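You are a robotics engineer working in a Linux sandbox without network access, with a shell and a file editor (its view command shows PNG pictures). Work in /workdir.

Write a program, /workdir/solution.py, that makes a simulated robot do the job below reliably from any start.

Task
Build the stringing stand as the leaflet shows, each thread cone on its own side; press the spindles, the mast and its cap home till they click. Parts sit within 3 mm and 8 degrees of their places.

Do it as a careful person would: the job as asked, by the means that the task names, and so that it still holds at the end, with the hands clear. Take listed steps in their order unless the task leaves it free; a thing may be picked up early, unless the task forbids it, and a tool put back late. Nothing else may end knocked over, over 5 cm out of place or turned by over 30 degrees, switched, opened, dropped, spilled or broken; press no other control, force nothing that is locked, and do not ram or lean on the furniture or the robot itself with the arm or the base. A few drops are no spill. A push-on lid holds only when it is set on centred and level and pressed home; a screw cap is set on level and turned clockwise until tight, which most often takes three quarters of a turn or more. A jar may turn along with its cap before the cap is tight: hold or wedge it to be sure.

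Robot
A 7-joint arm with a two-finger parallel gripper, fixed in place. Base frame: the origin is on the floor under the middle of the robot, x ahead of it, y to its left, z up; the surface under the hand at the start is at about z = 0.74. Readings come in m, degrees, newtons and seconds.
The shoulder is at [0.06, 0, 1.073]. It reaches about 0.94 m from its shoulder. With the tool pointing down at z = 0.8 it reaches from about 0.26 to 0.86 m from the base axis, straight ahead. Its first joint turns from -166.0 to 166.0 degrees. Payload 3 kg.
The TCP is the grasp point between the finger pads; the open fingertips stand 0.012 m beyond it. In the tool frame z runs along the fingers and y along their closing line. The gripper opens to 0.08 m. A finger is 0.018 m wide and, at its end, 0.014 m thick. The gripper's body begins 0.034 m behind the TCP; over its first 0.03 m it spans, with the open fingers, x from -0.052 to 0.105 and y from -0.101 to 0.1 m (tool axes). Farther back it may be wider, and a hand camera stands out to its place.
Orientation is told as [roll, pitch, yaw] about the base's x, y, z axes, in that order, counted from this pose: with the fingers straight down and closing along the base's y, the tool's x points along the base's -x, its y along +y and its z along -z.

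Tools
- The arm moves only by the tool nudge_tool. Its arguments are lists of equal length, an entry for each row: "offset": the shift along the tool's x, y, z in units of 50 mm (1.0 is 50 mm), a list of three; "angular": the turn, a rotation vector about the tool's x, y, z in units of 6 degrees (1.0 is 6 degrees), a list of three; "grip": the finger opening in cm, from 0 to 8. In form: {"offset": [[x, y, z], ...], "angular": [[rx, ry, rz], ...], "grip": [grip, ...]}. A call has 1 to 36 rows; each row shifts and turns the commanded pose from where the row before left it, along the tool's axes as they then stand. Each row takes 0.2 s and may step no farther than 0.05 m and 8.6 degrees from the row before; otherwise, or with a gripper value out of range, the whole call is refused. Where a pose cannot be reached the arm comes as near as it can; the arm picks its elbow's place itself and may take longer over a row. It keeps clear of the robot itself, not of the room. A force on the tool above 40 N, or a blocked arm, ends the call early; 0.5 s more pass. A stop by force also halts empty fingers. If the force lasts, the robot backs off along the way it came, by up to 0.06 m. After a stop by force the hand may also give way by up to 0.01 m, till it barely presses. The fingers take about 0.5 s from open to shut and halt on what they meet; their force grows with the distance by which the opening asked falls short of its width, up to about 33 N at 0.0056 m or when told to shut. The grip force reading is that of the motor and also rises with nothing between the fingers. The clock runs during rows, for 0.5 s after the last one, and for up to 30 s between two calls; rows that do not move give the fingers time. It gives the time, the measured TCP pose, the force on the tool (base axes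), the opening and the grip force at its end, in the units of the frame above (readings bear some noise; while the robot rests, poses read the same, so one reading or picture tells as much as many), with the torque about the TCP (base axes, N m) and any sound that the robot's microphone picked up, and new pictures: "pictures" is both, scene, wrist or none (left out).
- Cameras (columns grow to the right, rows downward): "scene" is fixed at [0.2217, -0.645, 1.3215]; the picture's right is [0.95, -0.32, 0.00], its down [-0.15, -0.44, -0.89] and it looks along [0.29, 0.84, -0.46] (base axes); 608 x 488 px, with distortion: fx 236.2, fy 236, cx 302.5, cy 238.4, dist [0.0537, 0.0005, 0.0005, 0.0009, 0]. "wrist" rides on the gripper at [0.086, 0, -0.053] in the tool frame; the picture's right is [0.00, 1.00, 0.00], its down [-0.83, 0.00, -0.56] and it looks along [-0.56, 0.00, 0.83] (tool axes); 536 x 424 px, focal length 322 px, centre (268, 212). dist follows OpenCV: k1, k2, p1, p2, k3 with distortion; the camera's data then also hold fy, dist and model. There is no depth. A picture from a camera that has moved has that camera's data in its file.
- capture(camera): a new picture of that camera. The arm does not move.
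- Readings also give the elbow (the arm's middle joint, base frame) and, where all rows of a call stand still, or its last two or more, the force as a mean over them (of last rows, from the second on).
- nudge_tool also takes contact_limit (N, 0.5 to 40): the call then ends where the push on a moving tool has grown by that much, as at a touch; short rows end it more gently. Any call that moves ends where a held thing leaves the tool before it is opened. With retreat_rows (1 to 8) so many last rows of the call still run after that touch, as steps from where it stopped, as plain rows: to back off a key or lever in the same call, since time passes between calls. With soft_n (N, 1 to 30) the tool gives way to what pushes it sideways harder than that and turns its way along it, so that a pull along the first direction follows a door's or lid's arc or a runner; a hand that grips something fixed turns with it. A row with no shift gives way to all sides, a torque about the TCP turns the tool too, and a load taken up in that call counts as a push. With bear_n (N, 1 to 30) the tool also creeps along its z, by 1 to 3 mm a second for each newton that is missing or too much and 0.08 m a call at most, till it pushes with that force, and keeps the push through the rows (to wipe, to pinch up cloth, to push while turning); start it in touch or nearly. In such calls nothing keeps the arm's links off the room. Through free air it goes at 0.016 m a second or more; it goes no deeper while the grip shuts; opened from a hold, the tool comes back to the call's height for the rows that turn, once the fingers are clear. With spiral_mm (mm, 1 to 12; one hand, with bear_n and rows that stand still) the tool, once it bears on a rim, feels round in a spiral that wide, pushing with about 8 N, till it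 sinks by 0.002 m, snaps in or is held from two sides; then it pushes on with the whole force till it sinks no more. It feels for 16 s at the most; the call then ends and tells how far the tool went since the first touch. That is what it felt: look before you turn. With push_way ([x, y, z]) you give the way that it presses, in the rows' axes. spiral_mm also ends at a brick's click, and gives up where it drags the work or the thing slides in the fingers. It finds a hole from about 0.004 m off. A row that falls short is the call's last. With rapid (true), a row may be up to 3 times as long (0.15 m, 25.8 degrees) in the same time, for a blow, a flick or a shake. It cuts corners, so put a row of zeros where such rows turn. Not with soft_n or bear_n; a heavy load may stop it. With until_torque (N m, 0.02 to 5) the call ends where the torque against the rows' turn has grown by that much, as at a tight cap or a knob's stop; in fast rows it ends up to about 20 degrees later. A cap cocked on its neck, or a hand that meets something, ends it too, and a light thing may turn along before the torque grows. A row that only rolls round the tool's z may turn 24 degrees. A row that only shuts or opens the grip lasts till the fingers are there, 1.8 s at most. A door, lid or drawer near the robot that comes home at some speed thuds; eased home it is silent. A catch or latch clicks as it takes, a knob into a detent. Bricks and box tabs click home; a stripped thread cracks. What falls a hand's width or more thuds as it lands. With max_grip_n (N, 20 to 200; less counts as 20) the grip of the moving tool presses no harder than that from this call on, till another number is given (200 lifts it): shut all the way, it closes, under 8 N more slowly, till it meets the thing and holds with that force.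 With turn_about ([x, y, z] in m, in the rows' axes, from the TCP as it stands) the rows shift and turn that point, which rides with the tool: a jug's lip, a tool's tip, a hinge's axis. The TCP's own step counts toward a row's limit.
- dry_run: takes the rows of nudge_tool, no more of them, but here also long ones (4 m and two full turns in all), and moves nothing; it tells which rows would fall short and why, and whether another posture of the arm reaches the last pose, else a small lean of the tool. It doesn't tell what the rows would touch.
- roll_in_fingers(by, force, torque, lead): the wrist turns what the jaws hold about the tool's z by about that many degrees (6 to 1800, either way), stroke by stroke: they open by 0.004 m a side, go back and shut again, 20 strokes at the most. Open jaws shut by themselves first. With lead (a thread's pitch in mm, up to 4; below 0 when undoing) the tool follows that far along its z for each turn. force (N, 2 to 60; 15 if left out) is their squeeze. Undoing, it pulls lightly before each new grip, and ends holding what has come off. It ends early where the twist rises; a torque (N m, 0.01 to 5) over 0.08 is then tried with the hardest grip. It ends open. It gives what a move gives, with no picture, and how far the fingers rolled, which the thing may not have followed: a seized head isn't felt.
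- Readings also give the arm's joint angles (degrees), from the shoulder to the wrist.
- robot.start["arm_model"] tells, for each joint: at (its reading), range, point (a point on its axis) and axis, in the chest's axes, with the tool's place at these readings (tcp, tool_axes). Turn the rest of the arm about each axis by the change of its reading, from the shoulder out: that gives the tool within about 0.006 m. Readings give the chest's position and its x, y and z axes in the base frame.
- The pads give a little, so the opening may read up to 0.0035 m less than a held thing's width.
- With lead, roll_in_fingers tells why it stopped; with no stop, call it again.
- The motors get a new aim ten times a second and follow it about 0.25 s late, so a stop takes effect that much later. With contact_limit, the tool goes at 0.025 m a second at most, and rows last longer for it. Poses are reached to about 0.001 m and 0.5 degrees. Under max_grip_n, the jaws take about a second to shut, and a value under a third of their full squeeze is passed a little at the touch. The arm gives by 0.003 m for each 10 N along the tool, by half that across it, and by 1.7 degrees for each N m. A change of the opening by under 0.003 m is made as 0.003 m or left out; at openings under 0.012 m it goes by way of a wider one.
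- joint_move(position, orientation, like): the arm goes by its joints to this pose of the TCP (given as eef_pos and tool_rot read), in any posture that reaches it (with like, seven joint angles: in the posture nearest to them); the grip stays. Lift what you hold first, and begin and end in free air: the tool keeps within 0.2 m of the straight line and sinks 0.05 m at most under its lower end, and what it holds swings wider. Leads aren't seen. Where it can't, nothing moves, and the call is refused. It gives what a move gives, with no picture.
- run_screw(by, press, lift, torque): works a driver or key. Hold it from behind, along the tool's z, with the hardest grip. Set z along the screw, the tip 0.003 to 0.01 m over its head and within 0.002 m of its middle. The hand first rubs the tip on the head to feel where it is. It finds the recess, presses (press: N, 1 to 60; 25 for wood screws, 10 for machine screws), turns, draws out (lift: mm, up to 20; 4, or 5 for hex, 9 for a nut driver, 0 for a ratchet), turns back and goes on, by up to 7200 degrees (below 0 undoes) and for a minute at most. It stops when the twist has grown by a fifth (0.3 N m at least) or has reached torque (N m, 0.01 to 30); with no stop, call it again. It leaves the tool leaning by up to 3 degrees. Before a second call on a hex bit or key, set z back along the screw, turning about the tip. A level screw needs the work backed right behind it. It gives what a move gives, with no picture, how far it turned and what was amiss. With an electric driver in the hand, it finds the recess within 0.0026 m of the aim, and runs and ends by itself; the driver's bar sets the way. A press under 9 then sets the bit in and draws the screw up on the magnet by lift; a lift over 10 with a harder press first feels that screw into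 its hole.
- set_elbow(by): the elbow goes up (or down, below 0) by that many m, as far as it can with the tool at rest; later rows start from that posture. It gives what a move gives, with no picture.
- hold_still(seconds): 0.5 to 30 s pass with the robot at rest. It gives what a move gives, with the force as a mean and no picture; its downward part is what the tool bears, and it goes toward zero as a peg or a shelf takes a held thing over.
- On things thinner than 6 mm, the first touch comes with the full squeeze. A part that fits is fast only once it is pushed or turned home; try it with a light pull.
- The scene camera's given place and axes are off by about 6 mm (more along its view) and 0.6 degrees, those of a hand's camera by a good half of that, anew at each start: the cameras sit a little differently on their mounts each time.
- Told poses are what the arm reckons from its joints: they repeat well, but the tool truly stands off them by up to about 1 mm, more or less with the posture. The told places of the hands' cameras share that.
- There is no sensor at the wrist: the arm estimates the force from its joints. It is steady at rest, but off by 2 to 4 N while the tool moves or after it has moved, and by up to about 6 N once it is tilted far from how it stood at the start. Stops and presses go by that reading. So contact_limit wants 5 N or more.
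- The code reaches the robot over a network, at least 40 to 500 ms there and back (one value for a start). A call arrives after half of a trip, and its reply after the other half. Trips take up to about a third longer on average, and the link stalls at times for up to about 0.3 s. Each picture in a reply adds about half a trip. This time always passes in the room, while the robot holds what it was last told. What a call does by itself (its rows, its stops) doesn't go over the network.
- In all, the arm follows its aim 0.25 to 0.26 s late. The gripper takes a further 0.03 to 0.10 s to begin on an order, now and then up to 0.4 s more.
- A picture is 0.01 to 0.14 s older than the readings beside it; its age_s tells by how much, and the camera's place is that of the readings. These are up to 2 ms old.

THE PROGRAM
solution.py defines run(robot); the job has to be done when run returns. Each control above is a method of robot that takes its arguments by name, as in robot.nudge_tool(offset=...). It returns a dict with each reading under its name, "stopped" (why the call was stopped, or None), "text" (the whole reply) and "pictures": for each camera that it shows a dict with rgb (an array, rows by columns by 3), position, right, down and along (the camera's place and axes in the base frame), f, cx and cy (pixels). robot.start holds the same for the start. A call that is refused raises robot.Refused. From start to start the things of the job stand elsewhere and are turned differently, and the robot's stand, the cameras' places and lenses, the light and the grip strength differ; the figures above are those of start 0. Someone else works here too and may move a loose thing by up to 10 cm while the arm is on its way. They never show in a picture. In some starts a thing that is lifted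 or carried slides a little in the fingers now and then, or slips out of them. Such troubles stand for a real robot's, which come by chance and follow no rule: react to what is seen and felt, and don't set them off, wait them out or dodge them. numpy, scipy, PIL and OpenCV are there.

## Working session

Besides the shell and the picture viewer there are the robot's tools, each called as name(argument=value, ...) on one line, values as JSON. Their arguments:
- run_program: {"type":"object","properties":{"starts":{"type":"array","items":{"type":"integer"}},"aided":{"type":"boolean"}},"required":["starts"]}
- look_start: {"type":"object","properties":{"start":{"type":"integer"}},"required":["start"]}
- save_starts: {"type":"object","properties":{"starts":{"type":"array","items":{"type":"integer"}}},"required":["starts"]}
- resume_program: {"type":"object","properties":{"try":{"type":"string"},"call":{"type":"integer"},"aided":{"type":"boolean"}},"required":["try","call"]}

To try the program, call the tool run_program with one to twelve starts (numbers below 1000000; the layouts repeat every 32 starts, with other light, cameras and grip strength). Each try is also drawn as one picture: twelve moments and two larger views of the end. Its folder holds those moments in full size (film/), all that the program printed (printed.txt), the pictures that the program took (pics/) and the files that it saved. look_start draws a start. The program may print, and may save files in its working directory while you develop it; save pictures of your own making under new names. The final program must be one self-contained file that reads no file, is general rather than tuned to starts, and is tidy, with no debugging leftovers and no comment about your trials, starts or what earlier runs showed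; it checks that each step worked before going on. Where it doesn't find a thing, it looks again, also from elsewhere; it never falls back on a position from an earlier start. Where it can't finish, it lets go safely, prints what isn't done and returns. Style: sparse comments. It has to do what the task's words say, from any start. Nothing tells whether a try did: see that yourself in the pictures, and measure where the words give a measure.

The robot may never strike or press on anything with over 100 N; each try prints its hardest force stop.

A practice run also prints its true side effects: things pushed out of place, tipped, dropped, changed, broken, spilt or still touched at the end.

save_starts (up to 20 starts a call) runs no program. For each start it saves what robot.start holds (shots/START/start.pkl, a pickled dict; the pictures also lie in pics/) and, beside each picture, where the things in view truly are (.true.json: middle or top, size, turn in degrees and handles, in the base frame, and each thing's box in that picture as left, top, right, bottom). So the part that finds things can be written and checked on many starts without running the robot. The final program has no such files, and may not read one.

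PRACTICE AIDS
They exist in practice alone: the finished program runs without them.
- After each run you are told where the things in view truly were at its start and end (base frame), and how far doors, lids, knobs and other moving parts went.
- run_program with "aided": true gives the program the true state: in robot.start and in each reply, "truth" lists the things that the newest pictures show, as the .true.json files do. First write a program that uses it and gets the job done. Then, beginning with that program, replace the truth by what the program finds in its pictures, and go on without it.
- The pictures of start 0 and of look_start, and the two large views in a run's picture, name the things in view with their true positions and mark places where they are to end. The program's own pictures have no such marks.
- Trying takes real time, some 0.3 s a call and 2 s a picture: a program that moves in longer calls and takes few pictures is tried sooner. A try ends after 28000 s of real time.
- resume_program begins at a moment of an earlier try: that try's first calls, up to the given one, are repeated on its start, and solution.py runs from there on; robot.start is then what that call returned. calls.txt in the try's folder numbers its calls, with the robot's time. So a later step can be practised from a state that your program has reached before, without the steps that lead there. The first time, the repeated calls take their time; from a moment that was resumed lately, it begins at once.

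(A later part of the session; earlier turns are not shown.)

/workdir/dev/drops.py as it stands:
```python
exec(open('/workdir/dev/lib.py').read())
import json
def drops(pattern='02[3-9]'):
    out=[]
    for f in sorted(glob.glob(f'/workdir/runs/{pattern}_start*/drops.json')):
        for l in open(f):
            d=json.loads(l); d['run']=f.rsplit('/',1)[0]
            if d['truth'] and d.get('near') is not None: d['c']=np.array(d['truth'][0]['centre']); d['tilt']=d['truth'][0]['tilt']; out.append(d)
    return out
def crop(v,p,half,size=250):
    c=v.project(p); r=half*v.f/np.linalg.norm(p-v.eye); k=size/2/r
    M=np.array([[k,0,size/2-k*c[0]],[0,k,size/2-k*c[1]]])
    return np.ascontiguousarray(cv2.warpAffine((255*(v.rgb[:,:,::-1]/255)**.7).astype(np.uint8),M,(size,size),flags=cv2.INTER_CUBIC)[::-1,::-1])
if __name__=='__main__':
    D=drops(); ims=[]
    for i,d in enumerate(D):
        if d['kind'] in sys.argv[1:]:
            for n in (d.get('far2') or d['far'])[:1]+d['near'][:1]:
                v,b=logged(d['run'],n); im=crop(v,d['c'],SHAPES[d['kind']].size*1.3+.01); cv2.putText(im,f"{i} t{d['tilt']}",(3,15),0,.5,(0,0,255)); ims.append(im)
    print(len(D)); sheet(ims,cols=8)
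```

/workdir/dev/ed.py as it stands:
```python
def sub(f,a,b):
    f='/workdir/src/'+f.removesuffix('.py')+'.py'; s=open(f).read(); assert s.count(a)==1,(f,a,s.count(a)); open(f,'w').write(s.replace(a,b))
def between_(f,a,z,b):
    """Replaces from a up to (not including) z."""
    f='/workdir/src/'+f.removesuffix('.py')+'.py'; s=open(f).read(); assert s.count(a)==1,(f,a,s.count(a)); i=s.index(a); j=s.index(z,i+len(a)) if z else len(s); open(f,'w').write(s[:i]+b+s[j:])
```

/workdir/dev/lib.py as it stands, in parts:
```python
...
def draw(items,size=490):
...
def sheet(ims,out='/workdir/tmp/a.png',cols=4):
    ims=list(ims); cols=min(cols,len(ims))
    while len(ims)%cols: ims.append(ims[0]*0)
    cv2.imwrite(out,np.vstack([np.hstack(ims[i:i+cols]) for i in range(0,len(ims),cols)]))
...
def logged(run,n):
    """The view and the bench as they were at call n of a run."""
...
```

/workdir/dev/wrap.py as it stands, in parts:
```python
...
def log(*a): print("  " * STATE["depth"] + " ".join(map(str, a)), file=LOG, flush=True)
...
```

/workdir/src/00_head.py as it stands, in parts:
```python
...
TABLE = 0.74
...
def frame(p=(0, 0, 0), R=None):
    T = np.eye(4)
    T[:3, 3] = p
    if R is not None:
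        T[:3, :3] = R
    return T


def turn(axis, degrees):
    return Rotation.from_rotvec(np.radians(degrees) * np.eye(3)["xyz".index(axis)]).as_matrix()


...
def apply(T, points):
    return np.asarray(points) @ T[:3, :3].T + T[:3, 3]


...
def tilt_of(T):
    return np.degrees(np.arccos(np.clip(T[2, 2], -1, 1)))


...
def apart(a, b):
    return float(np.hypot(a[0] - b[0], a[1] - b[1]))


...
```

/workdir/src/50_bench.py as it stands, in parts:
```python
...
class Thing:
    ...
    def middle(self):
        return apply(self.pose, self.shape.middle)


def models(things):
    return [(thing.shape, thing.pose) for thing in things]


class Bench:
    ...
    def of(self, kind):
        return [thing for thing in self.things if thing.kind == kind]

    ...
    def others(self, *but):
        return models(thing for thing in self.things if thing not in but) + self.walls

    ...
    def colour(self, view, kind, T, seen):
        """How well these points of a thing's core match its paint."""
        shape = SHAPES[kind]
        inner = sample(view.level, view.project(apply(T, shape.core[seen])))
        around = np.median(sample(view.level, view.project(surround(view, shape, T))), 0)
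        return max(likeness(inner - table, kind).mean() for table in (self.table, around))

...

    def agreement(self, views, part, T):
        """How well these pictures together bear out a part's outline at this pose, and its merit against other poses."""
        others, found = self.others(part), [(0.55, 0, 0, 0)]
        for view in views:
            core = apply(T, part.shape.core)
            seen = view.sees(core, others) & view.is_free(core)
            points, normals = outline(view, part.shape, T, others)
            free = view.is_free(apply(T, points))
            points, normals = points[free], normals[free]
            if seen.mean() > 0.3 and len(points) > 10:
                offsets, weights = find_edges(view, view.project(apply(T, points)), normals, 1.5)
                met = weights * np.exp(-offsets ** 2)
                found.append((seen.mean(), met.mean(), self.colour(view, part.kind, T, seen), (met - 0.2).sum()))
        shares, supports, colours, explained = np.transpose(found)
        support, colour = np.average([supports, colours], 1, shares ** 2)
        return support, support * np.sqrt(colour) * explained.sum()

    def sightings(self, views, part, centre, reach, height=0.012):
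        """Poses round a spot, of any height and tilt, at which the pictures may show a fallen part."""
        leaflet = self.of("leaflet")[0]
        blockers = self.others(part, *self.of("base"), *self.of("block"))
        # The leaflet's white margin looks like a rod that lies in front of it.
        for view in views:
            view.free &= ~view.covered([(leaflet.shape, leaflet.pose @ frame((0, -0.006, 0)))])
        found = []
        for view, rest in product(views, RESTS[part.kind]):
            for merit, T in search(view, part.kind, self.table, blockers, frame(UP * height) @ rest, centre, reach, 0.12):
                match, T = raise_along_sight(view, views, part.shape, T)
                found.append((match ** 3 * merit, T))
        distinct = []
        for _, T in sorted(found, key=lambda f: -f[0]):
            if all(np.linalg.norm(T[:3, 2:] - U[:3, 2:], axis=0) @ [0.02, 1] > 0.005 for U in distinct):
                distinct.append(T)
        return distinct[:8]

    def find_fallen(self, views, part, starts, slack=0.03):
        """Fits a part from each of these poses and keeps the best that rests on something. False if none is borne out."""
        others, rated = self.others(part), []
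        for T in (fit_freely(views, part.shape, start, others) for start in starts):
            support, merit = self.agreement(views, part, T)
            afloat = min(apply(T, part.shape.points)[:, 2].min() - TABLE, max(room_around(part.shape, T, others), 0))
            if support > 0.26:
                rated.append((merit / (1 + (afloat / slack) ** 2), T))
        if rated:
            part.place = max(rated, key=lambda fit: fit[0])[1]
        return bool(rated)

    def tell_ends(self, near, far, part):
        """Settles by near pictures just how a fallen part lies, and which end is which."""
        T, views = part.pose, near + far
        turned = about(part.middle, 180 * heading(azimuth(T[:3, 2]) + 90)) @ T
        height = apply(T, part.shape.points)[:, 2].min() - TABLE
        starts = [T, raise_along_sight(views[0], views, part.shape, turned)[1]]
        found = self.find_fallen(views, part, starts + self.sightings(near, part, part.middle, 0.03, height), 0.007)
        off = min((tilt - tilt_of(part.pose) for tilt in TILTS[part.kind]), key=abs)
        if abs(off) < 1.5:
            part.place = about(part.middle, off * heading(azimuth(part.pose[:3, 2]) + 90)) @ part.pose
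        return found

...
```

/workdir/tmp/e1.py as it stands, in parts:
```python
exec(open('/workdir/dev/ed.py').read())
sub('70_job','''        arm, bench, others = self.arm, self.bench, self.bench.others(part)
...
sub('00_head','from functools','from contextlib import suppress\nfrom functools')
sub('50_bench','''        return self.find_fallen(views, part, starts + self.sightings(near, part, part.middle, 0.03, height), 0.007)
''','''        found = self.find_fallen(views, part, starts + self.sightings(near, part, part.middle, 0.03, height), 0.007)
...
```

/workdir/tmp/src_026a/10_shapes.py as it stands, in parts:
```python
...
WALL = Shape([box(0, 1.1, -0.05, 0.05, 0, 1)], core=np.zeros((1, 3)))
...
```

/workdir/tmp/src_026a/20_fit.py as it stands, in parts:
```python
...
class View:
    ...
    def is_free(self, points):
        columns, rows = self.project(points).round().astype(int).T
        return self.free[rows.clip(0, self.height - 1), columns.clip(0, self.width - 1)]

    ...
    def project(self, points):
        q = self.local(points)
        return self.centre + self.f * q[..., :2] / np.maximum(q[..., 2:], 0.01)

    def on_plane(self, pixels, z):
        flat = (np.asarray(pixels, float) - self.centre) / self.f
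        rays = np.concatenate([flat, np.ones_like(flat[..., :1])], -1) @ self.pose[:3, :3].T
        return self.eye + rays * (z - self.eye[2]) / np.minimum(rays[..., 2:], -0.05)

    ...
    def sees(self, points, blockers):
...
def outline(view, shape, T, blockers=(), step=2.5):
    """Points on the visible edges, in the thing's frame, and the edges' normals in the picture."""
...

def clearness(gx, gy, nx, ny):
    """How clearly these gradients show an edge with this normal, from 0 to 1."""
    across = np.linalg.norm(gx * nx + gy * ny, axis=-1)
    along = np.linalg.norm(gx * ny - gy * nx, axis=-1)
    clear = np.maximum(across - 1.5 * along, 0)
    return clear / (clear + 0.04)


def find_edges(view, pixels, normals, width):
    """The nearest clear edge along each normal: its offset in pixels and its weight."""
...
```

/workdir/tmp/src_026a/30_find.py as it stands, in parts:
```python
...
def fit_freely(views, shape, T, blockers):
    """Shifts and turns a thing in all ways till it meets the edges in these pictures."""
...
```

```bash
cd /workdir && cat > dev/t_ghost.py <<'E'
exec(open('/workdir/dev/lib.py').read())
import re,os
def cases():
    out=[]
    for f in sorted(glob.glob('/workdir/runs/02[458]_start*/log.txt')):
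        L=[l.strip() for l in open(f)]; run=f.split('/')[-2]
        for i,l in enumerate(L):
            m=re.match(r'tell_ends \((.*?)\) \((.*?)\) (\w+)\[.* -> True',l)
            if not m: continue
            near,far=[[int(x) for x in re.findall(r'\d+',g)] for g in m.groups()[:2]]
            last=max(near+far)
            nxt=min([n for n in (int(os.path.basename(p)[1:-4]) for p in glob.glob(f'/workdir/runs/{run}/v*.pkl')) if n>last],default=None)
            if nxt is None: continue
            label='?'
            for x in L[i+1:]:
                if x.startswith('tell_ends'): break
                if x.startswith('> take_hold '+m[3]): label='H'
                elif label=='H' and x.startswith('!! Trouble take_hold'): label='miss'; break
                elif label=='H' and (x.startswith('> put_down') or x.startswith('> line_up')): label='ok'; break
                elif x.startswith('> drag'): label='drag'; break
            out.append((run,near,far,nxt,m[3],label))
    return out
def load(c):
    run,near,far,nxt,kind,label=c
    r='/workdir/runs/'+run
    views=[logged(r,n)[0] for n in near+far]; b0=logged(r,max(near+far))[1]; b=logged(r,nxt)[1]
    idx=max((i for i,t in enumerate(b.things) if t.kind==kind),key=lambda i:np.abs(b.things[i].place-b0.things[i].place).sum())
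    return views,b,b.things[idx]
if __name__=='__main__':
  for c in cases()[int(sys.argv[1])::2]:
    views,b,part=load(c); T=part.pose; others=b.others(part); rows=[(0.55,0,0,0,0,0)]
    for view in views:
        core=apply(T,part.shape.core); seen=view.sees(core,others)&view.is_free(core)
        points,normals=outline(view,part.shape,T,others); free=view.is_free(apply(T,points)); points,normals=points[free],normals[free]
        if seen.mean()>.3 and len(points)>10:
            px=view.project(apply(T,points))
            off,w=find_edges(view,px,normals,1.5); met=w*np.exp(-off**2)
            known=[(view.project(apply(U,P)),N) for s,U in others if s is not WALL and apart(apply(U,s.middle),part.middle)<s.size+.15 for P,N in [outline(view,s,U,others,1.5)]]
            own=np.ones(len(px),bool)
            if known:
                kp,kn=map(np.vstack,zip(*known))
                if len(kp): own=~((np.linalg.norm(px[:,None]-kp,axis=2)<3)&(np.abs(normals@kn.T)>.9)).any(1)
            rows.append((seen.mean(),met.mean(),b.colour(view,part.kind,T,seen),(met-.2).sum(),met[own].sum()/max(own.sum(),1),own.mean()))
    sh,*vals=np.transpose(rows); s,col,ex,so,ow=np.average(vals,1,sh**2)
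    print(c[0],c[3],c[4],c[5],'n%d s%.2f col%.2f ex%.0f own_s%.2f own%.2f t%.0f z%.3f'%(len(rows)-1,s,col,ex,so,ow,tilt_of(T),part.middle[2]),flush=True)
E
(OMP_NUM_THREADS=1 python3 dev/t_ghost.py 0 > tmp/g0.txt 2>&1 & OMP_NUM_THREADS=1 python3 dev/t_ghost.py 1 > tmp/g1.txt 2>&1; wait); cat tmp/g0.txt tmp/g1.txt | wc -l; cat tmp/g0.txt tmp/g1.txt | grep -v " ok " | sort -k1,1 -k2,2n; echo; cat tmp/g0.txt tmp/g1.txt | grep " ok " | sort -t' ' -k9,9 | head -22
```

```text
284
024_start74 128 spindle ? n6 s0.54 col0.75 ex40 own_s0.54 own0.95 t90 z0.748
024_start74 144 spindle ? n6 s0.52 col0.75 ex40 own_s0.52 own0.95 t90 z0.747
024_start74 160 spindle ? n6 s0.53 col0.75 ex40 own_s0.53 own0.95 t90 z0.748
024_start74 176 spindle ? n6 s0.53 col0.74 ex40 own_s0.53 own0.95 t90 z0.747
024_start74 192 spindle ? n6 s0.53 col0.75 ex41 own_s0.53 own0.95 t90 z0.748
024_start74 208 spindle ? n6 s0.54 col0.73 ex41 own_s0.54 own0.95 t90 z0.747
024_start76 230 mast miss n6 s0.49 col0.88 ex57 own_s0.51 own0.89 t98 z0.758
024_start76 347 mast ? n6 s0.40 col0.76 ex22 own_s0.26 own0.56 t89 z0.752
024_start76 363 mast ? n6 s0.50 col0.89 ex31 own_s0.35 own0.66 t90 z0.752
024_start76 394 mast ? n6 s0.51 col0.89 ex32 own_s0.35 own0.66 t90 z0.752
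024_start79 45 spindle ? n6 s0.44 col0.80 ex11 own_s0.28 own0.64 t89 z0.750
024_start79 61 spindle ? n6 s0.35 col0.75 ex9 own_s0.29 own0.68 t104 z0.754
024_start79 77 spindle ? n6 s0.35 col0.77 ex14 own_s0.35 own0.85 t98 z0.760
024_start79 93 spindle ? n6 s0.33 col0.82 ex13 own_s0.33 own0.84 t97 z0.762
024_start79 109 spindle ? n6 s0.30 col0.85 ex7 own_s0.24 own0.74 t82 z0.757
024_start79 125 spindle ? n6 s0.33 col0.78 ex13 own_s0.33 own0.85 t97 z0.761
024_start80 49 spindle ? n6 s0.37 col0.83 ex16 own_s0.24 own0.68 t91 z0.756
024_start80 65 spindle ? n6 s0.33 col0.86 ex12 own_s0.12 own0.56 t91 z0.756
024_start80 81 spindle ? n6 s0.33 col0.86 ex13 own_s0.12 own0.59 t91 z0.756
024_start80 97 spindle ? n6 s0.35 col0.84 ex14 own_s0.13 own0.59 t91 z0.756
024_start80 113 spindle ? n6 s0.35 col0.80 ex14 own_s0.13 own0.58 t91 z0.756
024_start80 129 spindle ? n6 s0.33 col0.86 ex13 own_s0.13 own0.57 t91 z0.756
024_start81 319 cap miss n4 s0.39 col0.37 ex6 own_s0.39 own0.91 t93 z0.751
024_start81 340 cap miss n5 s0.38 col0.27 ex6 own_s0.38 own0.93 t92 z0.751
024_start81 361 cap miss n5 s0.39 col0.29 ex6 own_s0.38 own0.93 t91 z0.751
024_start81 382 cap miss n5 s0.40 col0.34 ex6 own_s0.40 own0.93 t91 z0.750
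024_start81 402 cap ? n5 s0.42 col0.28 ex6 own_s0.42 own0.93 t92 z0.751
024_start81 419 cap miss n5 s0.42 col0.31 ex7 own_s0.41 own0.93 t91 z0.750
024_start81 440 cap miss n5 s0.39 col0.34 ex6 own_s0.38 own0.93 t91 z0.751
025_start74 74 spindle H n6 s0.54 col0.76 ex40 own_s0.54 own0.95 t90 z0.746
025_start74 502 mast H n6 s0.38 col0.77 ex38 own_s0.38 own0.95 t0 z0.839
025_start74 560 mast H n6 s0.49 col0.78 ex55 own_s0.49 own0.95 t90 z0.746
025_start79 49 spindle drag n6 s0.49 col0.81 ex34 own_s0.49 own0.94 t90 z0.748
025_start81 53 spindle drag n6 s0.58 col0.47 ex35 own_s0.60 own0.83 t90 z0.747
025_start81 73 spindle drag n6 s0.58 col0.47 ex36 own_s0.61 own0.83 t90 z0.747
025_start85 551 arm H n3 s0.53 col0.71 ex71 own_s0.53 own0.85 t10 z0.755
025_start85 571 arm drag n6 s0.52 col0.79 ex70 own_s0.51 own0.90 t6 z0.754
028_start118 71 arm ? n6 s0.63 col0.85 ex94 own_s0.63 own0.95 t0 z0.746
028_start118 99 arm ? n6 s0.61 col0.85 ex90 own_s0.61 own0.95 t0 z0.747
028_start118 219 arm ? n6 s0.60 col0.85 ex90 own_s0.60 own0.95 t0 z0.746
028_start118 247 arm ? n6 s0.59 col0.85 ex88 own_s0.59 own0.95 t0 z0.746
028_start118 302 arm ? n6 s0.58 col0.85 ex85 own_s0.58 own0.95 t2 z0.746
028_start118 337 arm ? n6 s0.62 col0.85 ex93 own_s0.62 own0.95 t0 z0.746
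028_start118 363 arm ? n6 s0.59 col0.85 ex87 own_s0.59 own0.95 t0 z0.746
028_start118 411 arm ? n6 s0.61 col0.85 ex90 own_s0.61 own0.95 t0 z0.746
028_start118 449 arm ? n6 s0.63 col0.85 ex95 own_s0.63 own0.95 t0 z0.746
028_start118 475 arm ? n6 s0.57 col0.85 ex84 own_s0.57 own0.95 t0 z0.746
028_start118 491 violet miss n6 s0.54 col0.85 ex61 own_s0.54 own0.95 t93 z0.767
028_start118 513 arm ? n6 s0.61 col0.85 ex91 own_s0.61 own0.95 t0 z0.746
028_start118 533 violet drag n6 s0.54 col0.87 ex59 own_s0.54 own0.95 t93 z0.766
028_start118 629 arm ? n6 s0.58 col0.84 ex85 own_s0.58 own0.95 t0 z0.746
028_start118 671 arm H n6 s0.60 col0.83 ex88 own_s0.60 own0.95 t0 z0.746
028_start74 78 spindle drag n6 s0.56 col0.72 ex43 own_s0.56 own0.95 t90 z0.746
028_start74 327 mast miss n6 s0.51 col0.77 ex58 own_s0.51 own0.95 t90 z0.747
028_start74 351 mast drag n6 s0.53 col0.77 ex62 own_s0.53 own0.95 t90 z0.746
028_start85 292 arm miss n6 s0.51 col0.80 ex68 own_s0.50 own0.93 t3 z0.750
028_start85 319 arm drag n6 s0.53 col0.82 ex70 own_s0.52 own0.93 t3 z0.749
028_start87 247 mast drag n6 s0.41 col0.90 ex35 own_s0.41 own0.95 t90 z0.748
028_start91 73 spindle ? n6 s0.30 col0.43 ex11 own_s0.08 own0.65 t90 z0.752
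028_start91 139 spindle drag n6 s0.31 col0.52 ex12 own_s0.07 own0.57 t90 z0.768
028_start91 156 spindle miss n6 s0.31 col0.55 ex11 own_s0.31 own0.95 t90 z0.768
028_start91 185 spindle drag n6 s0.33 col0.46 ex14 own_s0.07 own0.58 t90 z0.769
028_start91 226 spindle drag n6 s0.33 col0.19 ex12 own_s0.15 own0.59 t92 z0.766
028_start91 246 spindle drag n6 s0.27 col0.21 ex9 own_s0.08 own0.59 t92 z0.767
028_start91 266 spindle drag n6 s0.29 col0.23 ex11 own_s0.07 own0.59 t90 z0.767
028_start91 288 spindle drag n6 s0.27 col0.26 ex8 own_s0.06 own0.59 t92 z0.767
028_start91 308 spindle drag n6 s0.28 col0.26 ex10 own_s0.07 own0.59 t92 z0.767
028_start91 328 spindle drag n6 s0.27 col0.25 ex8 own_s0.06 own0.59 t90 z0.766
028_start91 348 spindle drag n6 s0.29 col0.29 ex11 own_s0.07 own0.60 t90 z0.767
028_start91 369 spindle drag n6 s0.27 col0.30 ex9 own_s0.06 own0.61 t90 z0.765
028_start91 398 spindle drag n6 s0.35 col0.18 ex14 own_s0.12 own0.56 t90 z0.766
028_start91 414 spindle miss n6 s0.28 col0.22 ex10 own_s0.07 own0.58 t92 z0.768
028_start91 443 spindle drag n6 s0.30 col0.23 ex11 own_s0.07 own0.59 t90 z0.766
028_start91 463 spindle drag n4 s0.40 col0.04 ex11 own_s0.39 own0.88 t88 z0.739
028_start91 483 spindle drag n4 s0.35 col0.05 ex9 own_s0.34 own0.88 t87 z0.739
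028_start91 503 spindle drag n6 s0.28 col0.27 ex9 own_s0.08 own0.59 t92 z0.765
028_start91 525 spindle drag n6 s0.28 col0.30 ex10 own_s0.07 own0.59 t90 z0.767
028_start91 541 spindle miss n6 s0.26 col0.26 ex8 own_s0.07 own0.59 t92 z0.768
028_start91 585 spindle drag n6 s0.35 col0.19 ex15 own_s0.15 own0.59 t90 z0.767
028_start91 601 spindle miss n6 s0.28 col0.30 ex9 own_s0.10 own0.66 t92 z0.778
028_start92 193 lime ? n6 s0.49 col0.79 ex50 own_s0.48 own0.85 t95 z0.766
028_start92 216 lime ? n6 s0.49 col0.78 ex50 own_s0.48 own0.87 t95 z0.766
028_start93 239 mast miss n6 s0.48 col0.75 ex52 own_s0.49 own0.90 t97 z0.759
028_start93 269 mast drag n6 s0.51 col0.70 ex60 own_s0.52 own0.93 t98 z0.758

028_start87 357 mast ok n6 s0.27 col0.71 ex17 own_s0.27 own0.95 t0 z0.839
025_start74 776 mast ok n6 s0.29 col0.76 ex20 own_s0.29 own0.95 t0 z0.839
028_start74 398 mast ok n6 s0.33 col0.76 ex27 own_s0.33 own0.95 t0 z0.839
028_start87 296 mast ok n6 s0.33 col0.76 ex30 own_s0.33 own0.95 t90 z0.748
028_start89 304 mast ok n6 s0.33 col0.73 ex23 own_s0.33 own0.95 t0 z0.838
028_start90 303 mast ok n6 s0.33 col0.67 ex24 own_s0.33 own0.95 t0 z0.839
028_start85 240 mast ok n6 s0.34 col0.74 ex28 own_s0.34 own0.95 t0 z0.839
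028_start87 263 mast ok n6 s0.35 col0.89 ex31 own_s0.35 own0.95 t90 z0.749
028_start76 238 mast ok n6 s0.36 col0.88 ex32 own_s0.36 own0.95 t90 z0.747
028_start76 327 mast ok n6 s0.36 col0.68 ex31 own_s0.36 own0.95 t0 z0.838
024_start76 536 mast ok n6 s0.37 col0.72 ex33 own_s0.37 own0.95 t0 z0.839
028_start93 317 mast ok n6 s0.37 col0.72 ex37 own_s0.37 own0.95 t0 z0.839
024_start127 344 mast ok n6 s0.38 col0.70 ex36 own_s0.38 own0.95 t0 z0.839
025_start88 276 mast ok n6 s0.38 col0.74 ex37 own_s0.38 own0.95 t0 z0.839
025_start82 700 mast ok n6 s0.39 col0.71 ex40 own_s0.39 own0.94 t0 z0.839
025_start85 501 mast ok n6 s0.39 col0.71 ex36 own_s0.39 own0.95 t0 z0.839
025_start87 247 mast ok n6 s0.39 col0.84 ex23 own_s0.39 own0.91 t85 z0.757
028_start76 267 mast ok n6 s0.40 col0.86 ex37 own_s0.39 own0.90 t90 z0.747
024_start75 271 mast ok n6 s0.40 col0.74 ex40 own_s0.40 own0.95 t0 z0.838
024_start82 423 mast ok n6 s0.40 col0.67 ex41 own_s0.40 own0.95 t0 z0.839
025_start76 236 mast ok n6 s0.43 col0.71 ex43 own_s0.43 own0.88 t0 z0.865
025_start80 81 spindle ok n6 s0.43 col0.86 ex14 own_s0.43 own0.95 t0 z0.792
```

```bash
cd /workdir && cp -r src tmp/src_028 && cat > tmp/e2.py <<'E'
exec(open('/workdir/dev/ed.py').read())
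sub('20_fit','''def clearness(gx''','''def runs_along(view, pixels, normals, things):
    """Which of these edge points lie along an edge of the things."""
    along = np.zeros(len(pixels), bool)
    for shape, T in things:
        points, across = outline(view, shape, T, things)
        gaps = pixels[:, None] - view.project(apply(T, points))
        near = (np.abs((gaps * across).sum(2)) < 3) & (np.linalg.norm(gaps, axis=2) < 6)
        along |= (near & (np.abs(normals @ across.T) > 0.9)).any(1)
    return along


def clearness(gx''')
between_('50_bench','    def agreement(','    def sightings(','''    def agreement(self, views, part, T):
        """How well these pictures together bear out a part's own outline at this pose, and its merit against other poses."""
        others, found = self.others(part), [(0.55, 0, 0, 0)]
        neighbours = models(thing for thing in self.things
                            if thing is not part and apart(thing.middle, T[:3, 3]) < thing.shape.size + 0.2)
        for view in views:
            core = apply(T, part.shape.core)
            seen = view.sees(core, others) & view.is_free(core)
            points, normals = outline(view, part.shape, T, others)
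            pixels = view.project(apply(T, points))
            own = view.is_free(apply(T, points)) & ~runs_along(view, pixels, normals, neighbours)
            if seen.mean() > 0.3 and own.sum() > 10:
                offsets, weights = find_edges(view, pixels[own], normals[own], 1.5)
                met = weights * np.exp(-offsets ** 2)
                found.append((seen.mean(), met.mean(), self.colour(view, part.kind, T, seen), (met - 0.2).sum()))
        shares, supports, colours, explained = np.transpose(found)
        support, colour = np.average([supports, colours], 1, shares ** 2)
        return support * (colour > 0.12), support * np.sqrt(colour) * explained.sum()

''')
sub('50_bench','if support > 0.26:','if support > 0.24:')
E
python3 tmp/e2.py && cat > dev/t_ghost2.py <<'E'
exec(open('/workdir/dev/t_ghost.py').read().split("if __name__")[0])
for c in cases()[int(sys.argv[1])::2]:
    views,b,part=load(c); t0=time.time()
    print(c[0],c[3],c[4],c[5],'%.2f %.1f'%b.agreement(views,part,part.pose),'far %.2f'%b.agreement(views[-3:],part,part.pose)[0],'%.2fs'%(time.time()-t0),flush=True)
E
(OMP_NUM_THREADS=1 python3 dev/t_ghost2.py 0 > tmp/g0.txt 2>&1 & OMP_NUM_THREADS=1 python3 dev/t_ghost2.py 1 > tmp/g1.txt 2>&1; wait); cat tmp/g0.txt tmp/g1.txt | sort -k5,5n | head -60;  cat tmp/g0.txt tmp/g1.txt | grep " ok " | sort -k8,8n | head -12
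```

```text
028_start91 463 spindle drag 0.00 3.2 far 0.00 0.28s
028_start91 483 spindle drag 0.00 2.1 far 0.00 0.45s
028_start91 369 spindle drag 0.05 -1.6 far 0.05 0.32s
028_start91 288 spindle drag 0.06 -1.6 far 0.05 0.32s
028_start91 328 spindle drag 0.06 -1.6 far 0.06 0.34s
028_start91 139 spindle drag 0.07 -2.3 far 0.07 0.18s
028_start91 185 spindle drag 0.07 -2.3 far 0.07 0.39s
028_start91 266 spindle drag 0.07 -1.6 far 0.05 0.34s
028_start91 308 spindle drag 0.07 -1.8 far 0.07 0.32s
028_start91 348 spindle drag 0.07 -1.9 far 0.06 0.33s
028_start91 414 spindle miss 0.07 -1.7 far 0.08 0.33s
028_start91 443 spindle drag 0.07 -1.6 far 0.06 0.33s
028_start91 525 spindle drag 0.07 -1.9 far 0.06 0.33s
028_start91 541 spindle miss 0.07 -2.0 far 0.07 0.34s
028_start91 246 spindle drag 0.08 -1.6 far 0.07 0.40s
028_start91 503 spindle drag 0.08 -1.9 far 0.08 0.33s
028_start91 73 spindle ? 0.08 -2.6 far 0.12 0.23s
028_start91 601 spindle miss 0.10 -1.6 far 0.06 0.34s
028_start91 398 spindle drag 0.12 -1.7 far 0.00 0.31s
024_start80 113 spindle ? 0.13 -0.8 far 0.08 0.39s
024_start80 81 spindle ? 0.13 -1.0 far 0.07 0.36s
024_start80 97 spindle ? 0.13 -0.7 far 0.08 0.22s
024_start80 129 spindle ? 0.14 -0.6 far 0.11 0.29s
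024_start80 65 spindle ? 0.14 -0.5 far 0.09 0.24s
028_start91 226 spindle drag 0.15 -1.7 far 0.00 0.31s
028_start91 585 spindle drag 0.15 -1.9 far 0.00 0.48s
024_start76 347 mast ? 0.23 17.4 far 0.07 0.12s
024_start79 109 spindle ? 0.24 3.7 far 0.24 0.33s
024_start79 61 spindle ? 0.26 5.4 far 0.24 0.16s
028_start87 357 mast ok 0.27 24.0 far 0.20 0.46s
024_start79 45 spindle ? 0.28 7.8 far 0.13 0.19s
024_start80 49 spindle ? 0.28 13.6 far 0.17 0.33s
025_start74 776 mast ok 0.29 31.8 far 0.26 0.40s
028_start91 156 spindle miss 0.31 16.4 far 0.31 0.22s
024_start76 394 mast ? 0.32 33.8 far 0.12 0.18s
024_start76 363 mast ? 0.33 36.4 far 0.14 0.20s
024_start79 125 spindle ? 0.33 21.2 far 0.33 0.18s
024_start79 93 spindle ? 0.33 22.7 far 0.33 0.18s
028_start74 398 mast ok 0.33 48.9 far 0.29 0.18s
028_start87 296 mast ok 0.33 54.9 far 0.23 0.41s
028_start89 304 mast ok 0.33 40.5 far 0.33 0.21s
028_start90 303 mast ok 0.33 40.1 far 0.33 0.17s
028_start85 240 mast ok 0.34 51.9 far 0.29 0.29s
028_start87 263 mast ok 0.35 65.3 far 0.26 0.33s
024_start79 77 spindle ? 0.36 26.2 far 0.37 0.25s
028_start76 238 mast ok 0.36 67.7 far 0.29 0.44s
028_start76 327 mast ok 0.36 57.1 far 0.34 0.34s
024_start76 536 mast ok 0.37 63.9 far 0.34 0.52s
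028_start93 317 mast ok 0.37 73.5 far 0.33 0.24s
024_start127 344 mast ok 0.38 71.2 far 0.33 0.41s
024_start81 340 cap miss 0.38 6.1 far 0.31 0.43s
024_start81 361 cap miss 0.38 6.6 far 0.34 0.74s
024_start81 440 cap miss 0.38 6.7 far 0.34 0.81s
025_start74 502 mast H 0.38 79.4 far 0.32 0.34s
025_start88 276 mast ok 0.38 76.1 far 0.32 0.32s
028_start76 267 mast ok 0.38 74.3 far 0.33 0.40s
024_start81 319 cap miss 0.39 6.4 far 0.37 0.62s
025_start82 700 mast ok 0.39 82.4 far 0.33 0.55s
025_start85 501 mast ok 0.39 75.5 far 0.35 0.35s
025_start87 247 mast ok 0.39 55.9 far 0.34 0.37s
028_start87 357 mast ok 0.27 24.0 far 0.20 0.46s
028_start87 296 mast ok 0.33 54.9 far 0.23 0.41s
025_start74 776 mast ok 0.29 31.8 far 0.26 0.40s
028_start87 263 mast ok 0.35 65.3 far 0.26 0.33s
028_start74 398 mast ok 0.33 48.9 far 0.29 0.18s
028_start76 238 mast ok 0.36 67.7 far 0.29 0.44s
028_start85 240 mast ok 0.34 51.9 far 0.29 0.29s
028_start87 126 seat ok 0.44 168.1 far 0.29 0.20s
024_start127 173 spindle ok 0.47 49.2 far 0.30 0.15s
025_start88 276 mast ok 0.38 76.1 far 0.32 0.32s
028_start76 102 spindle ok 0.43 36.5 far 0.32 0.19s
024_start127 344 mast ok 0.38 71.2 far 0.33 0.41s
```

```bash
cd /workdir && grep -h "find_fallen" runs/028_start*/log.txt | awk '{print $NF=="" ? "" : $(NF-1)}' | sort | uniq -c; grep "find_fallen" runs/028_start*/log.txt | grep False | cut -c1-170 | head -40; cat > dev/t_ghost3.py <<'E'
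exec(open('/workdir/dev/lib.py').read())
import re
cs=[]
for f in sorted(glob.glob('/workdir/runs/028_start*/log.txt')):
    for l in open(f):
        m=re.match(r'\s*find_fallen \(view(\d+) view(\d+) view(\d+)\) (\w+)\[.* -> (\w+)',l)
        if m and (m[5]=='False' or 'start91' in f): cs.append((f[:-8],[int(x) for x in m.groups()[:3]],m[4],m[5]))
cs=[c for i,c in enumerate(cs) if 'start91' not in c[0] or i%3==0]
for run,ns,kind,res in cs[int(sys.argv[1])::2]:
    L=[logged(run,n) for n in ns]; views=[l[0] for l in L]; b=L[0][1]
    part=[t for t in b.of(kind) if t.carrier is None][0]
    spot=views[0].on_plane(views[0].centre,TABLE); others=b.others(part); out=[]
    for S in b.sightings(views,part,spot,.18):
        T=fit_freely(views,part.shape,S,others); out.append((*b.agreement(views,part,T),apply(T,part.shape.middle),tilt_of(T)))
    out.sort(key=lambda o:-o[0])
    print(run[-11:],ns,kind,res,' | '.join('%.2f m%.0f %s t%.0f'%(s,m,p.round(3),t) for s,m,p,t in out[:2]),flush=True)
E
(OMP_NUM_THREADS=1 python3 dev/t_ghost3.py 0 > tmp/g0.txt 2>&1 & OMP_NUM_THREADS=1 python3 dev/t_ghost3.py 1 > tmp/g1.txt 2>&1; wait); cat tmp/g0.txt tmp/g1.txt
```

```text
     17 False
    225 True
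runs/028_start118/log.txt:          find_fallen (view727 view729 view731) cap[0.4781 -0.2105 0.7400 y-39.9 t0.0] ([0.4262 -0.2117 0.7660 y-80.1 t90.0] [0.4198 -0.2154 0.7
runs/028_start118/log.txt:          find_fallen (view733 view735 view737) cap[0.4781 -0.2105 0.7400 y-39.9 t0.0] ([0.4161 -0.1774 0.7540 y59.9 t90.0] [0.2663 -0.1459 0.75
runs/028_start118/log.txt:          find_fallen (view739 view741 view743) cap[0.4781 -0.2105 0.7400 y-39.9 t0.0] ([0.3921 -0.1560 0.7560 y-81.0 t90.0] [0.4607 -0.1740 0.7
runs/028_start118/log.txt:          find_fallen (view745 view747 view749) cap[0.4781 -0.2105 0.7400 y-39.9 t0.0] ([0.3897 -0.0943 0.7520 y100.2 t90.0] [0.4336 -0.0747 0.7
runs/028_start91/log.txt:          find_fallen (view86 view88 view90) spindle[0.4334 -0.1709 0.7519 y147.0 t90.0] ([0.4158 -0.1963 0.7466 y-123.2 t90.0] [0.5877 -0.0326 0
runs/028_start91/log.txt:          find_fallen (view92 view94 view96) spindle[0.4334 -0.1709 0.7519 y147.0 t90.0] ([0.3990 -0.2232 0.7466 y56.6 t90.0] [0.5754 -0.4107 0.7
runs/028_start91/log.txt:          find_fallen (view105 view108 view111 view98 view100 view102) spindle[0.5720 -0.0354 0.7779 y0.4 t1.2] ([0.5720 -0.0354 0.7779 y0.4 t1.2
runs/028_start91/log.txt:          find_fallen (view113 view115 view117) spindle[0.4334 -0.1709 0.7519 y147.0 t90.0] ([0.5882 -0.0286 0.7400 y0.0 t0.0] [0.6345 -0.1108 0.
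runs/028_start91/log.txt:          find_fallen (view192 view195 view198 view185 view187 view189) spindle[0.5179 -0.2257 0.7845 y113.7 t90.3] ([0.5179 -0.2257 0.7845 y113.
runs/028_start91/log.txt:          find_fallen (view200 view202 view204) spindle[0.6493 -0.4011 0.7689 y167.5 t90.0] ([0.5890 -0.3760 0.7626 y74.1 t90.0] [0.5839 -0.3903 
runs/028_start91/log.txt:          find_fallen (view369 view371 view373) spindle[0.6412 -0.1816 0.7647 y-0.4 t90.0] ([0.5885 -0.0324 0.7400 y-0.0 t0.0] [0.6379 -0.1914 0.
runs/028_start91/log.txt:          find_fallen (view557 view560 view563 view550 view552 view554) spindle[0.6405 -0.1853 0.7687 y-96.1 t91.5] ([0.6405 -0.1853 0.7687 y-96.
runs/028_start92/log.txt:          find_fallen (view147 view149 view151) lime[0.4422 0.1993 0.7400 y-38.9 t0.0] ([0.4422 0.1993 0.7400 y-38.9 t0.0] [0.4362 0.1614 0.7770 
runs/028_start92/log.txt:          find_fallen (view153 view155 view157) lime[0.4422 0.1993 0.7400 y-38.9 t0.0] ([0.4422 0.1993 0.7400 y-38.9 t0.0] [0.4362 0.1614 0.7770 
runs/028_start92/log.txt:          find_fallen (view159 view161 view163) lime[0.4422 0.1993 0.7400 y-38.9 t0.0] ([0.6957 0.1251 0.7420 y-0.0 t0.0] [0.6910 0.1071 0.7400 y
runs/028_start92/log.txt:          find_fallen (view165 view167 view169) lime[0.4422 0.1993 0.7400 y-38.9 t0.0] ([0.4422 0.1993 0.7400 y-38.9 t0.0] [0.4362 0.1614 0.7770 
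runs/028_start92/log.txt:          find_fallen (view171 view173 view175) lime[0.4422 0.1993 0.7400 y-38.9 t0.0] ([0.4422 0.1993 0.7400 y-38.9 t0.0] [0.4362 0.1614 0.7770 
28_start118 [727, 729, 731] cap False 0.06 m-0 [ 0.433 -0.217  0.767] t2 | 0.06 m-0 [ 0.429 -0.216  0.754] t88
28_start118 [739, 741, 743] cap False 0.10 m-0 [ 0.428 -0.206  0.784] t85 | 0.07 m-0 [ 0.426 -0.167  0.768] t90
028_start91 [92, 94, 96] spindle False 0.12 m-1 [ 0.365 -0.216  0.753] t91 | 0.12 m-1 [ 0.556 -0.218  0.756] t81
028_start91 [185, 187, 189] spindle True 0.26 m4 [ 0.684 -0.394  0.734] t96 | 0.18 m0 [ 0.64  -0.472  0.801] t4
028_start91 [288, 290, 292] spindle True 0.14 m-1 [ 0.645 -0.159  0.766] t106 | 0.12 m-0 [ 0.604 -0.331  0.766] t78
028_start91 [398, 400, 402] spindle True 0.18 m0 [ 0.651 -0.17   0.747] t86 | 0.14 m-0 [ 0.64  -0.169  0.749] t95
028_start91 [525, 527, 529] spindle True 0.20 m1 [ 0.651 -0.165  0.747] t95 | 0.12 m-1 [ 0.645 -0.108  0.763] t117
028_start92 [147, 149, 151] lime False 0.09 m-2 [0.693 0.122 0.783] t87 | 0.09 m-1 [0.699 0.081 0.778] t98
028_start92 [159, 161, 163] lime False 0.49 m38 [0.74  0.114 0.766] t96 | 0.47 m35 [0.739 0.114 0.766] t96
028_start92 [171, 173, 175] lime False 
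28_start118 [733, 735, 737] cap False 0.06 m-0 [ 0.418 -0.17   0.759] t90 | 0.04 m-0 [ 0.428 -0.219  0.755] t84
28_start118 [745, 747, 749] cap False 0.09 m-0 [ 0.433 -0.065  0.786] t92 | 0.08 m-0 [ 0.432 -0.075  0.754] t85
028_start91 [119, 121, 123] spindle True 0.23 m2 [ 0.645 -0.384  0.748] t99 | 0.23 m1 [ 0.643 -0.393  0.747] t91
028_start91 [226, 228, 230] spindle True 0.29 m2 [ 0.597 -0.336  0.768] t80 | 0.17 m-0 [ 0.641 -0.17   0.744] t97
028_start91 [348, 350, 352] spindle True 0.29 m2 [ 0.638 -0.16   0.766] t101 | 0.26 m1 [ 0.638 -0.138  0.769] t95
028_start91 [463, 465, 467] spindle True 0.22 m0 [ 0.598 -0.347  0.757] t69 | 0.21 m1 [ 0.651 -0.165  0.75 ] t99
028_start91 [585, 587, 589] spindle True 0.14 m-0 [ 0.644 -0.133  0.751] t97 | 0.13 m-0 [ 0.64  -0.125  0.756] t109
028_start92 [153, 155, 157] lime False 0.07 m-1 [0.671 0.129 0.802] t1 | 0.06 m-1 [0.684 0.11  0.797] t5
028_start92 [165, 167, 169] lime False 
```

```bash
cd /workdir && sed -i "s/'far %.2f'%b.agreement(views\[-3:\],part,part.pose)\[0\]/'far %.2f %.1f'%b.agreement(views[-3:],part,part.pose)/" dev/t_ghost2.py && (OMP_NUM_THREADS=1 python3 dev/t_ghost2.py 0 > tmp/g0.txt 2>&1 & OMP_NUM_THREADS=1 python3 dev/t_ghost2.py 1 > tmp/g1.txt 2>&1; wait); cat tmp/g0.txt tmp/g1.txt | grep " ok \|cap" | sort -k9,9g | head -24; echo;  cat tmp/g0.txt tmp/g1.txt | grep " ok " | sort -k6,6g | head -5
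```

```text
028_start87 357 mast ok 0.27 24.0 far 0.20 1.0 0.59s
024_start81 340 cap miss 0.38 6.1 far 0.31 1.4 0.76s
024_start81 361 cap miss 0.38 6.6 far 0.34 1.9 0.67s
024_start81 419 cap miss 0.41 8.2 far 0.35 1.9 0.72s
024_start81 440 cap miss 0.38 6.7 far 0.34 2.0 0.73s
024_start81 319 cap miss 0.39 6.4 far 0.37 2.3 0.73s
024_start81 402 cap ? 0.42 7.7 far 0.38 2.3 0.71s
024_start81 382 cap miss 0.40 7.7 far 0.40 3.2 0.70s
028_start87 296 mast ok 0.33 54.9 far 0.23 3.9 0.55s
028_start76 102 spindle ok 0.43 36.5 far 0.32 4.0 0.32s
024_start127 173 spindle ok 0.47 49.2 far 0.30 4.3 0.25s
025_start80 81 spindle ok 0.43 35.2 far 0.35 5.4 0.27s
024_start77 74 spindle ok 0.47 47.6 far 0.33 6.0 0.36s
028_start93 78 spindle ok 0.48 53.1 far 0.36 6.4 0.49s
025_start74 776 mast ok 0.29 31.8 far 0.26 6.6 0.24s
028_start87 263 mast ok 0.35 65.3 far 0.26 7.1 0.49s
025_start84 76 spindle ok 0.49 47.8 far 0.40 8.0 0.30s
028_start82 105 spindle ok 0.50 52.0 far 0.40 8.3 0.21s
024_start75 103 spindle ok 0.49 46.8 far 0.42 9.9 0.28s
025_start79 123 spindle ok 0.55 64.3 far 0.44 10.5 0.31s
028_start93 47 spindle ok 0.49 90.1 far 0.36 10.5 0.49s
028_start85 240 mast ok 0.34 51.9 far 0.29 10.6 0.34s
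024_start74 74 spindle ok 0.53 63.4 far 0.44 10.9 0.38s
024_start81 76 spindle ok 0.60 56.7 far 0.52 11.0 0.36s

028_start87 357 mast ok 0.27 24.0 far 0.20 1.0 0.59s
025_start74 776 mast ok 0.29 31.8 far 0.26 6.6 0.24s
025_start80 81 spindle ok 0.43 35.2 far 0.35 5.4 0.27s
028_start76 102 spindle ok 0.43 36.5 far 0.32 4.0 0.32s
028_start90 303 mast ok 0.33 40.1 far 0.33 15.0 0.32s
```

```bash
cd /workdir && cat > tmp/e3.py <<'E'
exec(open('/workdir/dev/ed.py').read())
sub('50_bench','return support * (colour > 0.12), support','return support, support')
sub('50_bench','part, starts, slack=0.03):','part, starts, strictly=False):')
sub('50_bench','''        others, rated = self.others(part), []
''','''        others, rated = self.others(part), []
        least_support, least_merit, slack = (0.24, 4.5, 0.007) if strictly else (0.19, 0.5, 0.03)
''')
sub('50_bench','if support > 0.24:','if support > least_support and merit > least_merit:')
sub('50_bench','0.03, height), 0.007)','0.03, height), strictly=True)')
E
python3 tmp/e3.py; (OMP_NUM_THREADS=1 timeout 570 python3 dev/t_fall.py 0 > tmp/g0.txt 2>&1 & OMP_NUM_THREADS=1 timeout 570 python3 dev/t_fall.py 1 > tmp/g1.txt 2>&1; wait); cat tmp/g0.txt tmp/g1.txt | sort -n
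```

```text
0 arm 7 ok  True s0.59 m111 e1 t10 | 3 True s0.61 m288 e1 t7 7+15s
1 cap 90 ok  True s0.62 m24 e1 t89 | 3 True s0.66 m76 e0 t90 6+7s
2 cup 0 ok  True s0.56 m106 e1 t4 | 3 True s0.58 m327 e1 t0 13+8s
3 spindle 0 ok  True s0.69 m35 e1 t0 | 3 True s0.68 m155 e1 t0 19+8s
4 spindle 106 ok  True s0.59 m43 e4 t107 | 3 True s0.65 m175 e1 t106 21+8s
5 mast 104 BAD True s0.49 m59 e6 t104 | 3 True s0.45 m121 e4 t76 45+16s
6 seat 0 ok  True s0.68 m143 e2 t0 | 3 True s0.66 m364 e1 t0 5+8s
7 cap 0 ok  True s0.74 m49 e3 t0 | 3 True s0.67 m106 e1 t0 5+5s
8 cup 0 ok  True s0.62 m72 e1 t3 | 3 True s0.65 m214 e0 t0 8+11s
9 arm 5 ok  True s0.57 m90 e3 t6 | 3 True s0.60 m245 e1 t5 7+13s
10 cap 0 ok  True s0.41 m9 e2 t2 | 3 True s0.42 m23 e1 t0 5+9s
11 cup 0 ok  True s0.52 m90 e2 t2 | 3 True s0.52 m258 e1 t2 11+11s
12 spindle 0 ok  True s0.49 m17 e1 t0 | 3 True s0.51 m67 e1 t0 18+10s
13 spindle 0 ok  True s0.47 m13 e1 t0 | 3 True s0.56 m87 e1 t0 16+11s
14 mast 0 ok  True s0.36 m22 e2 t0 | 0 True s0.34 m20 e2 t0 48+0s
15 seat 0 ok  True s0.42 m20 e3 t5 | 3 True s0.40 m55 e1 t0 5+9s
16 cap 0 ok  True s0.62 m32 e2 t0 | 3 True s0.59 m79 e1 t0 5+6s
17 cup 0 ok  True s0.57 m98 e1 t1 | 3 True s0.58 m297 e1 t0 7+8s
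18 spindle 0 ok  True s0.58 m23 e2 t0 | 3 True s0.52 m84 e2 t0 15+8s
19 spindle 0 ok  True s0.47 m10 e1 t0 | 3 True s0.46 m42 e1 t0 14+8s
20 mast 0 ok  True s0.28 m9 e1 t0 | 0 True s0.29 m10 e1 t0 46+0s
21 seat 0 ok  True s0.64 m129 e3 t2 | 3 True s0.60 m315 e1 t0 5+8s
22 cap 180 BAD True s0.26 m1 e7 t89 | 3 False s0.21 m-0 e7 t90 4+6s
23 cup 0 ok  True s0.52 m72 e2 t7 | 3 True s0.50 m147 e1 t0 10+14s
24 cap 0 ok  True s0.59 m29 e1 t1 | 3 True s0.58 m81 e0 t0 4+6s
25 cup 0 ok  True s0.56 m113 e2 t6 | 3 True s0.57 m337 e1 t0 13+7s
26 mast 0 ok  True s0.32 m13 e1 t0 | 0 True s0.32 m13 e1 t0 40+0s
27 arm 0 ok  True s0.50 m77 e2 t4 | 3 True s0.54 m227 e1 t7 7+10s
28 spindle 90 ok  True s0.56 m33 e2 t90 | 3 True s0.57 m134 e2 t90 11+7s
29 spindle 68 ok  True s0.58 m49 e3 t66 | 3 True s0.64 m183 e2 t68 10+8s
30 mast 90 BAD True s0.52 m62 e2 t92 | 3 True s0.46 m102 e16 t90 36+18s
31 seat 0 ok  True s0.66 m139 e2 t2 | 3 True s0.64 m373 e1 t0 4+8s
32 cap 0 ok  True s0.54 m24 e1 t1 | 3 True s0.49 m47 e1 t0 4+6s
33 cup 0 ok  True s0.46 m47 e1 t7 | 3 True s0.50 m148 e1 t0 6+8s
34 spindle 90 ok  True s0.62 m47 e1 t89 | 3 True s0.66 m173 e1 t90 17+9s
35 spindle 0 ok  True s0.66 m19 e1 t0 | 3 True s0.71 m120 e1 t0 13+5s
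36 mast 91 ok  True s0.57 m57 e3 t90 | 3 True s0.51 m143 e1 t90 44+13s
37 seat 12 ok  True s0.66 m140 e1 t12 | 3 True s0.65 m357 e1 t12 8+10s
38 cap 90 ok  True s0.70 m33 e1 t90 | 3 True s0.67 m83 e1 t90 3+5s
39 cup 166 ok  True s0.58 m73 e1 t168 | 3 True s0.64 m261 e2 t167 9+13s
40 spindle 90 ok  True s0.40 m15 e1 t95 | 3 True s0.50 m89 e1 t90 16+7s
41 spindle 90 ok  True s0.41 m17 e2 t88 | 3 True s0.49 m73 e1 t90 12+7s
43 seat 0 ok  True s0.69 m132 e2 t2 | 3 True s0.67 m388 e1 t0 5+8s
45 cup 0 ok  True s0.54 m98 e2 t6 | 3 True s0.57 m322 e1 t0 6+7s
47 spindle 0 ok  True s0.62 m14 e1 t0 | 3 True s0.71 m112 e1 t0 17+6s
49 seat 0 ok  True s0.64 m125 e2 t1 | 3 True s0.59 m273 e0 t0 3+6s
51 cup 12 ok  True s0.60 m116 e2 t9 | 3 True s0.61 m373 e1 t12 11+10s
```

```bash
cd /workdir && mv src tmp/src_new && cp -r tmp/src_028 src && (OMP_NUM_THREADS=1 python3 dev/t_fall.py 0 5 22 30 > tmp/g0.txt 2>&1 & OMP_NUM_THREADS=1 python3 dev/t_fall.py 1 5 22 30 > tmp/g1.txt 2>&1; wait); rm -r src; mv tmp/src_new src; cat tmp/g0.txt tmp/g1.txt | sort -n; cat dev/drops.py | head -40
```

```text
5 mast 104 BAD True s0.48 m62 e6 t104 | 3 True s0.45 m134 e4 t76 42+11s
22 cap 180 ok  True s0.29 m2 e7 t89 | 3 True s0.29 m6 e1 t178 4+4s
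30 mast 90 BAD True s0.52 m62 e2 t92 | 3 True s0.45 m97 e16 t90 38+11s
exec(open('/workdir/dev/lib.py').read())
import json
def drops(pattern='02[3-9]'):
    out=[]
    for f in sorted(glob.glob(f'/workdir/runs/{pattern}_start*/drops.json')):
        for l in open(f):
            d=json.loads(l); d['run']=f.rsplit('/',1)[0]
            if d['truth'] and d.get('near') is not None: d['c']=np.array(d['truth'][0]['centre']); d['tilt']=d['truth'][0]['tilt']; out.append(d)
    return out
def crop(v,p,half,size=250):
    c=v.project(p); r=half*v.f/np.linalg.norm(p-v.eye); k=size/2/r
    M=np.array([[k,0,size/2-k*c[0]],[0,k,size/2-k*c[1]]])
    return np.ascontiguousarray(cv2.warpAffine((255*(v.rgb[:,:,::-1]/255)**.7).astype(np.uint8),M,(size,size),flags=cv2.INTER_CUBIC)[::-1,::-1])
if __name__=='__main__':
    D=drops(); ims=[]
    for i,d in enumerate(D):
        if d['kind'] in sys.argv[1:]:
            for n in (d.get('far2') or d['far'])[:1]+d['near'][:1]:
                v,b=logged(d['run'],n); im=crop(v,d['c'],SHAPES[d['kind']].size*1.3+.01); cv2.putText(im,f"{i} t{d['tilt']}",(3,15),0,.5,(0,0,255)); ims.append(im)
    print(len(D)); sheet(ims,cols=8)
```

```bash
cd /workdir && cat > tmp/t22.py <<'E'
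exec(open('/workdir/dev/drops.py').read().split("if __name__")[0])
D=drops(); d=D[22]; print(d['run'],d['c'],d['far'],d.get('far2'),d['near'])
ns=(d.get('far2') or d['far'])+d['near']
L=[logged(d['run'],n) for n in ns]; views=[l[0] for l in L]; b=L[0][1]; part=b.things[d['index']]
T=frame(d['c'],turn('x',180))@frame(-part.shape.middle)
T=fit_freely(views,part.shape,T,b.others(part)); print(apply(T,part.shape.middle),tilt_of(T),b.agreement(views,part,T),b.agreement(views[:3],part,T))
sheet([crop(v,d['c'],.05) for v in views]+draw([(v,part.shape,T,b.others(part)) for v in views],250),cols=6)
E
OMP_NUM_THREADS=1 python3 tmp/t22.py
```

```text
/workdir/runs/023_start104 [ 0.625 -0.093  0.757] [152, 154, 156] None [160, 163, 166]
[ 0.62479959 -0.09197017  0.75693774] 178.36877841357736 (np.float64(0.26908404209482534), np.float64(3.375249448951042)) (np.float64(0.18914016036963785), np.float64(0.46159595505100925))
```

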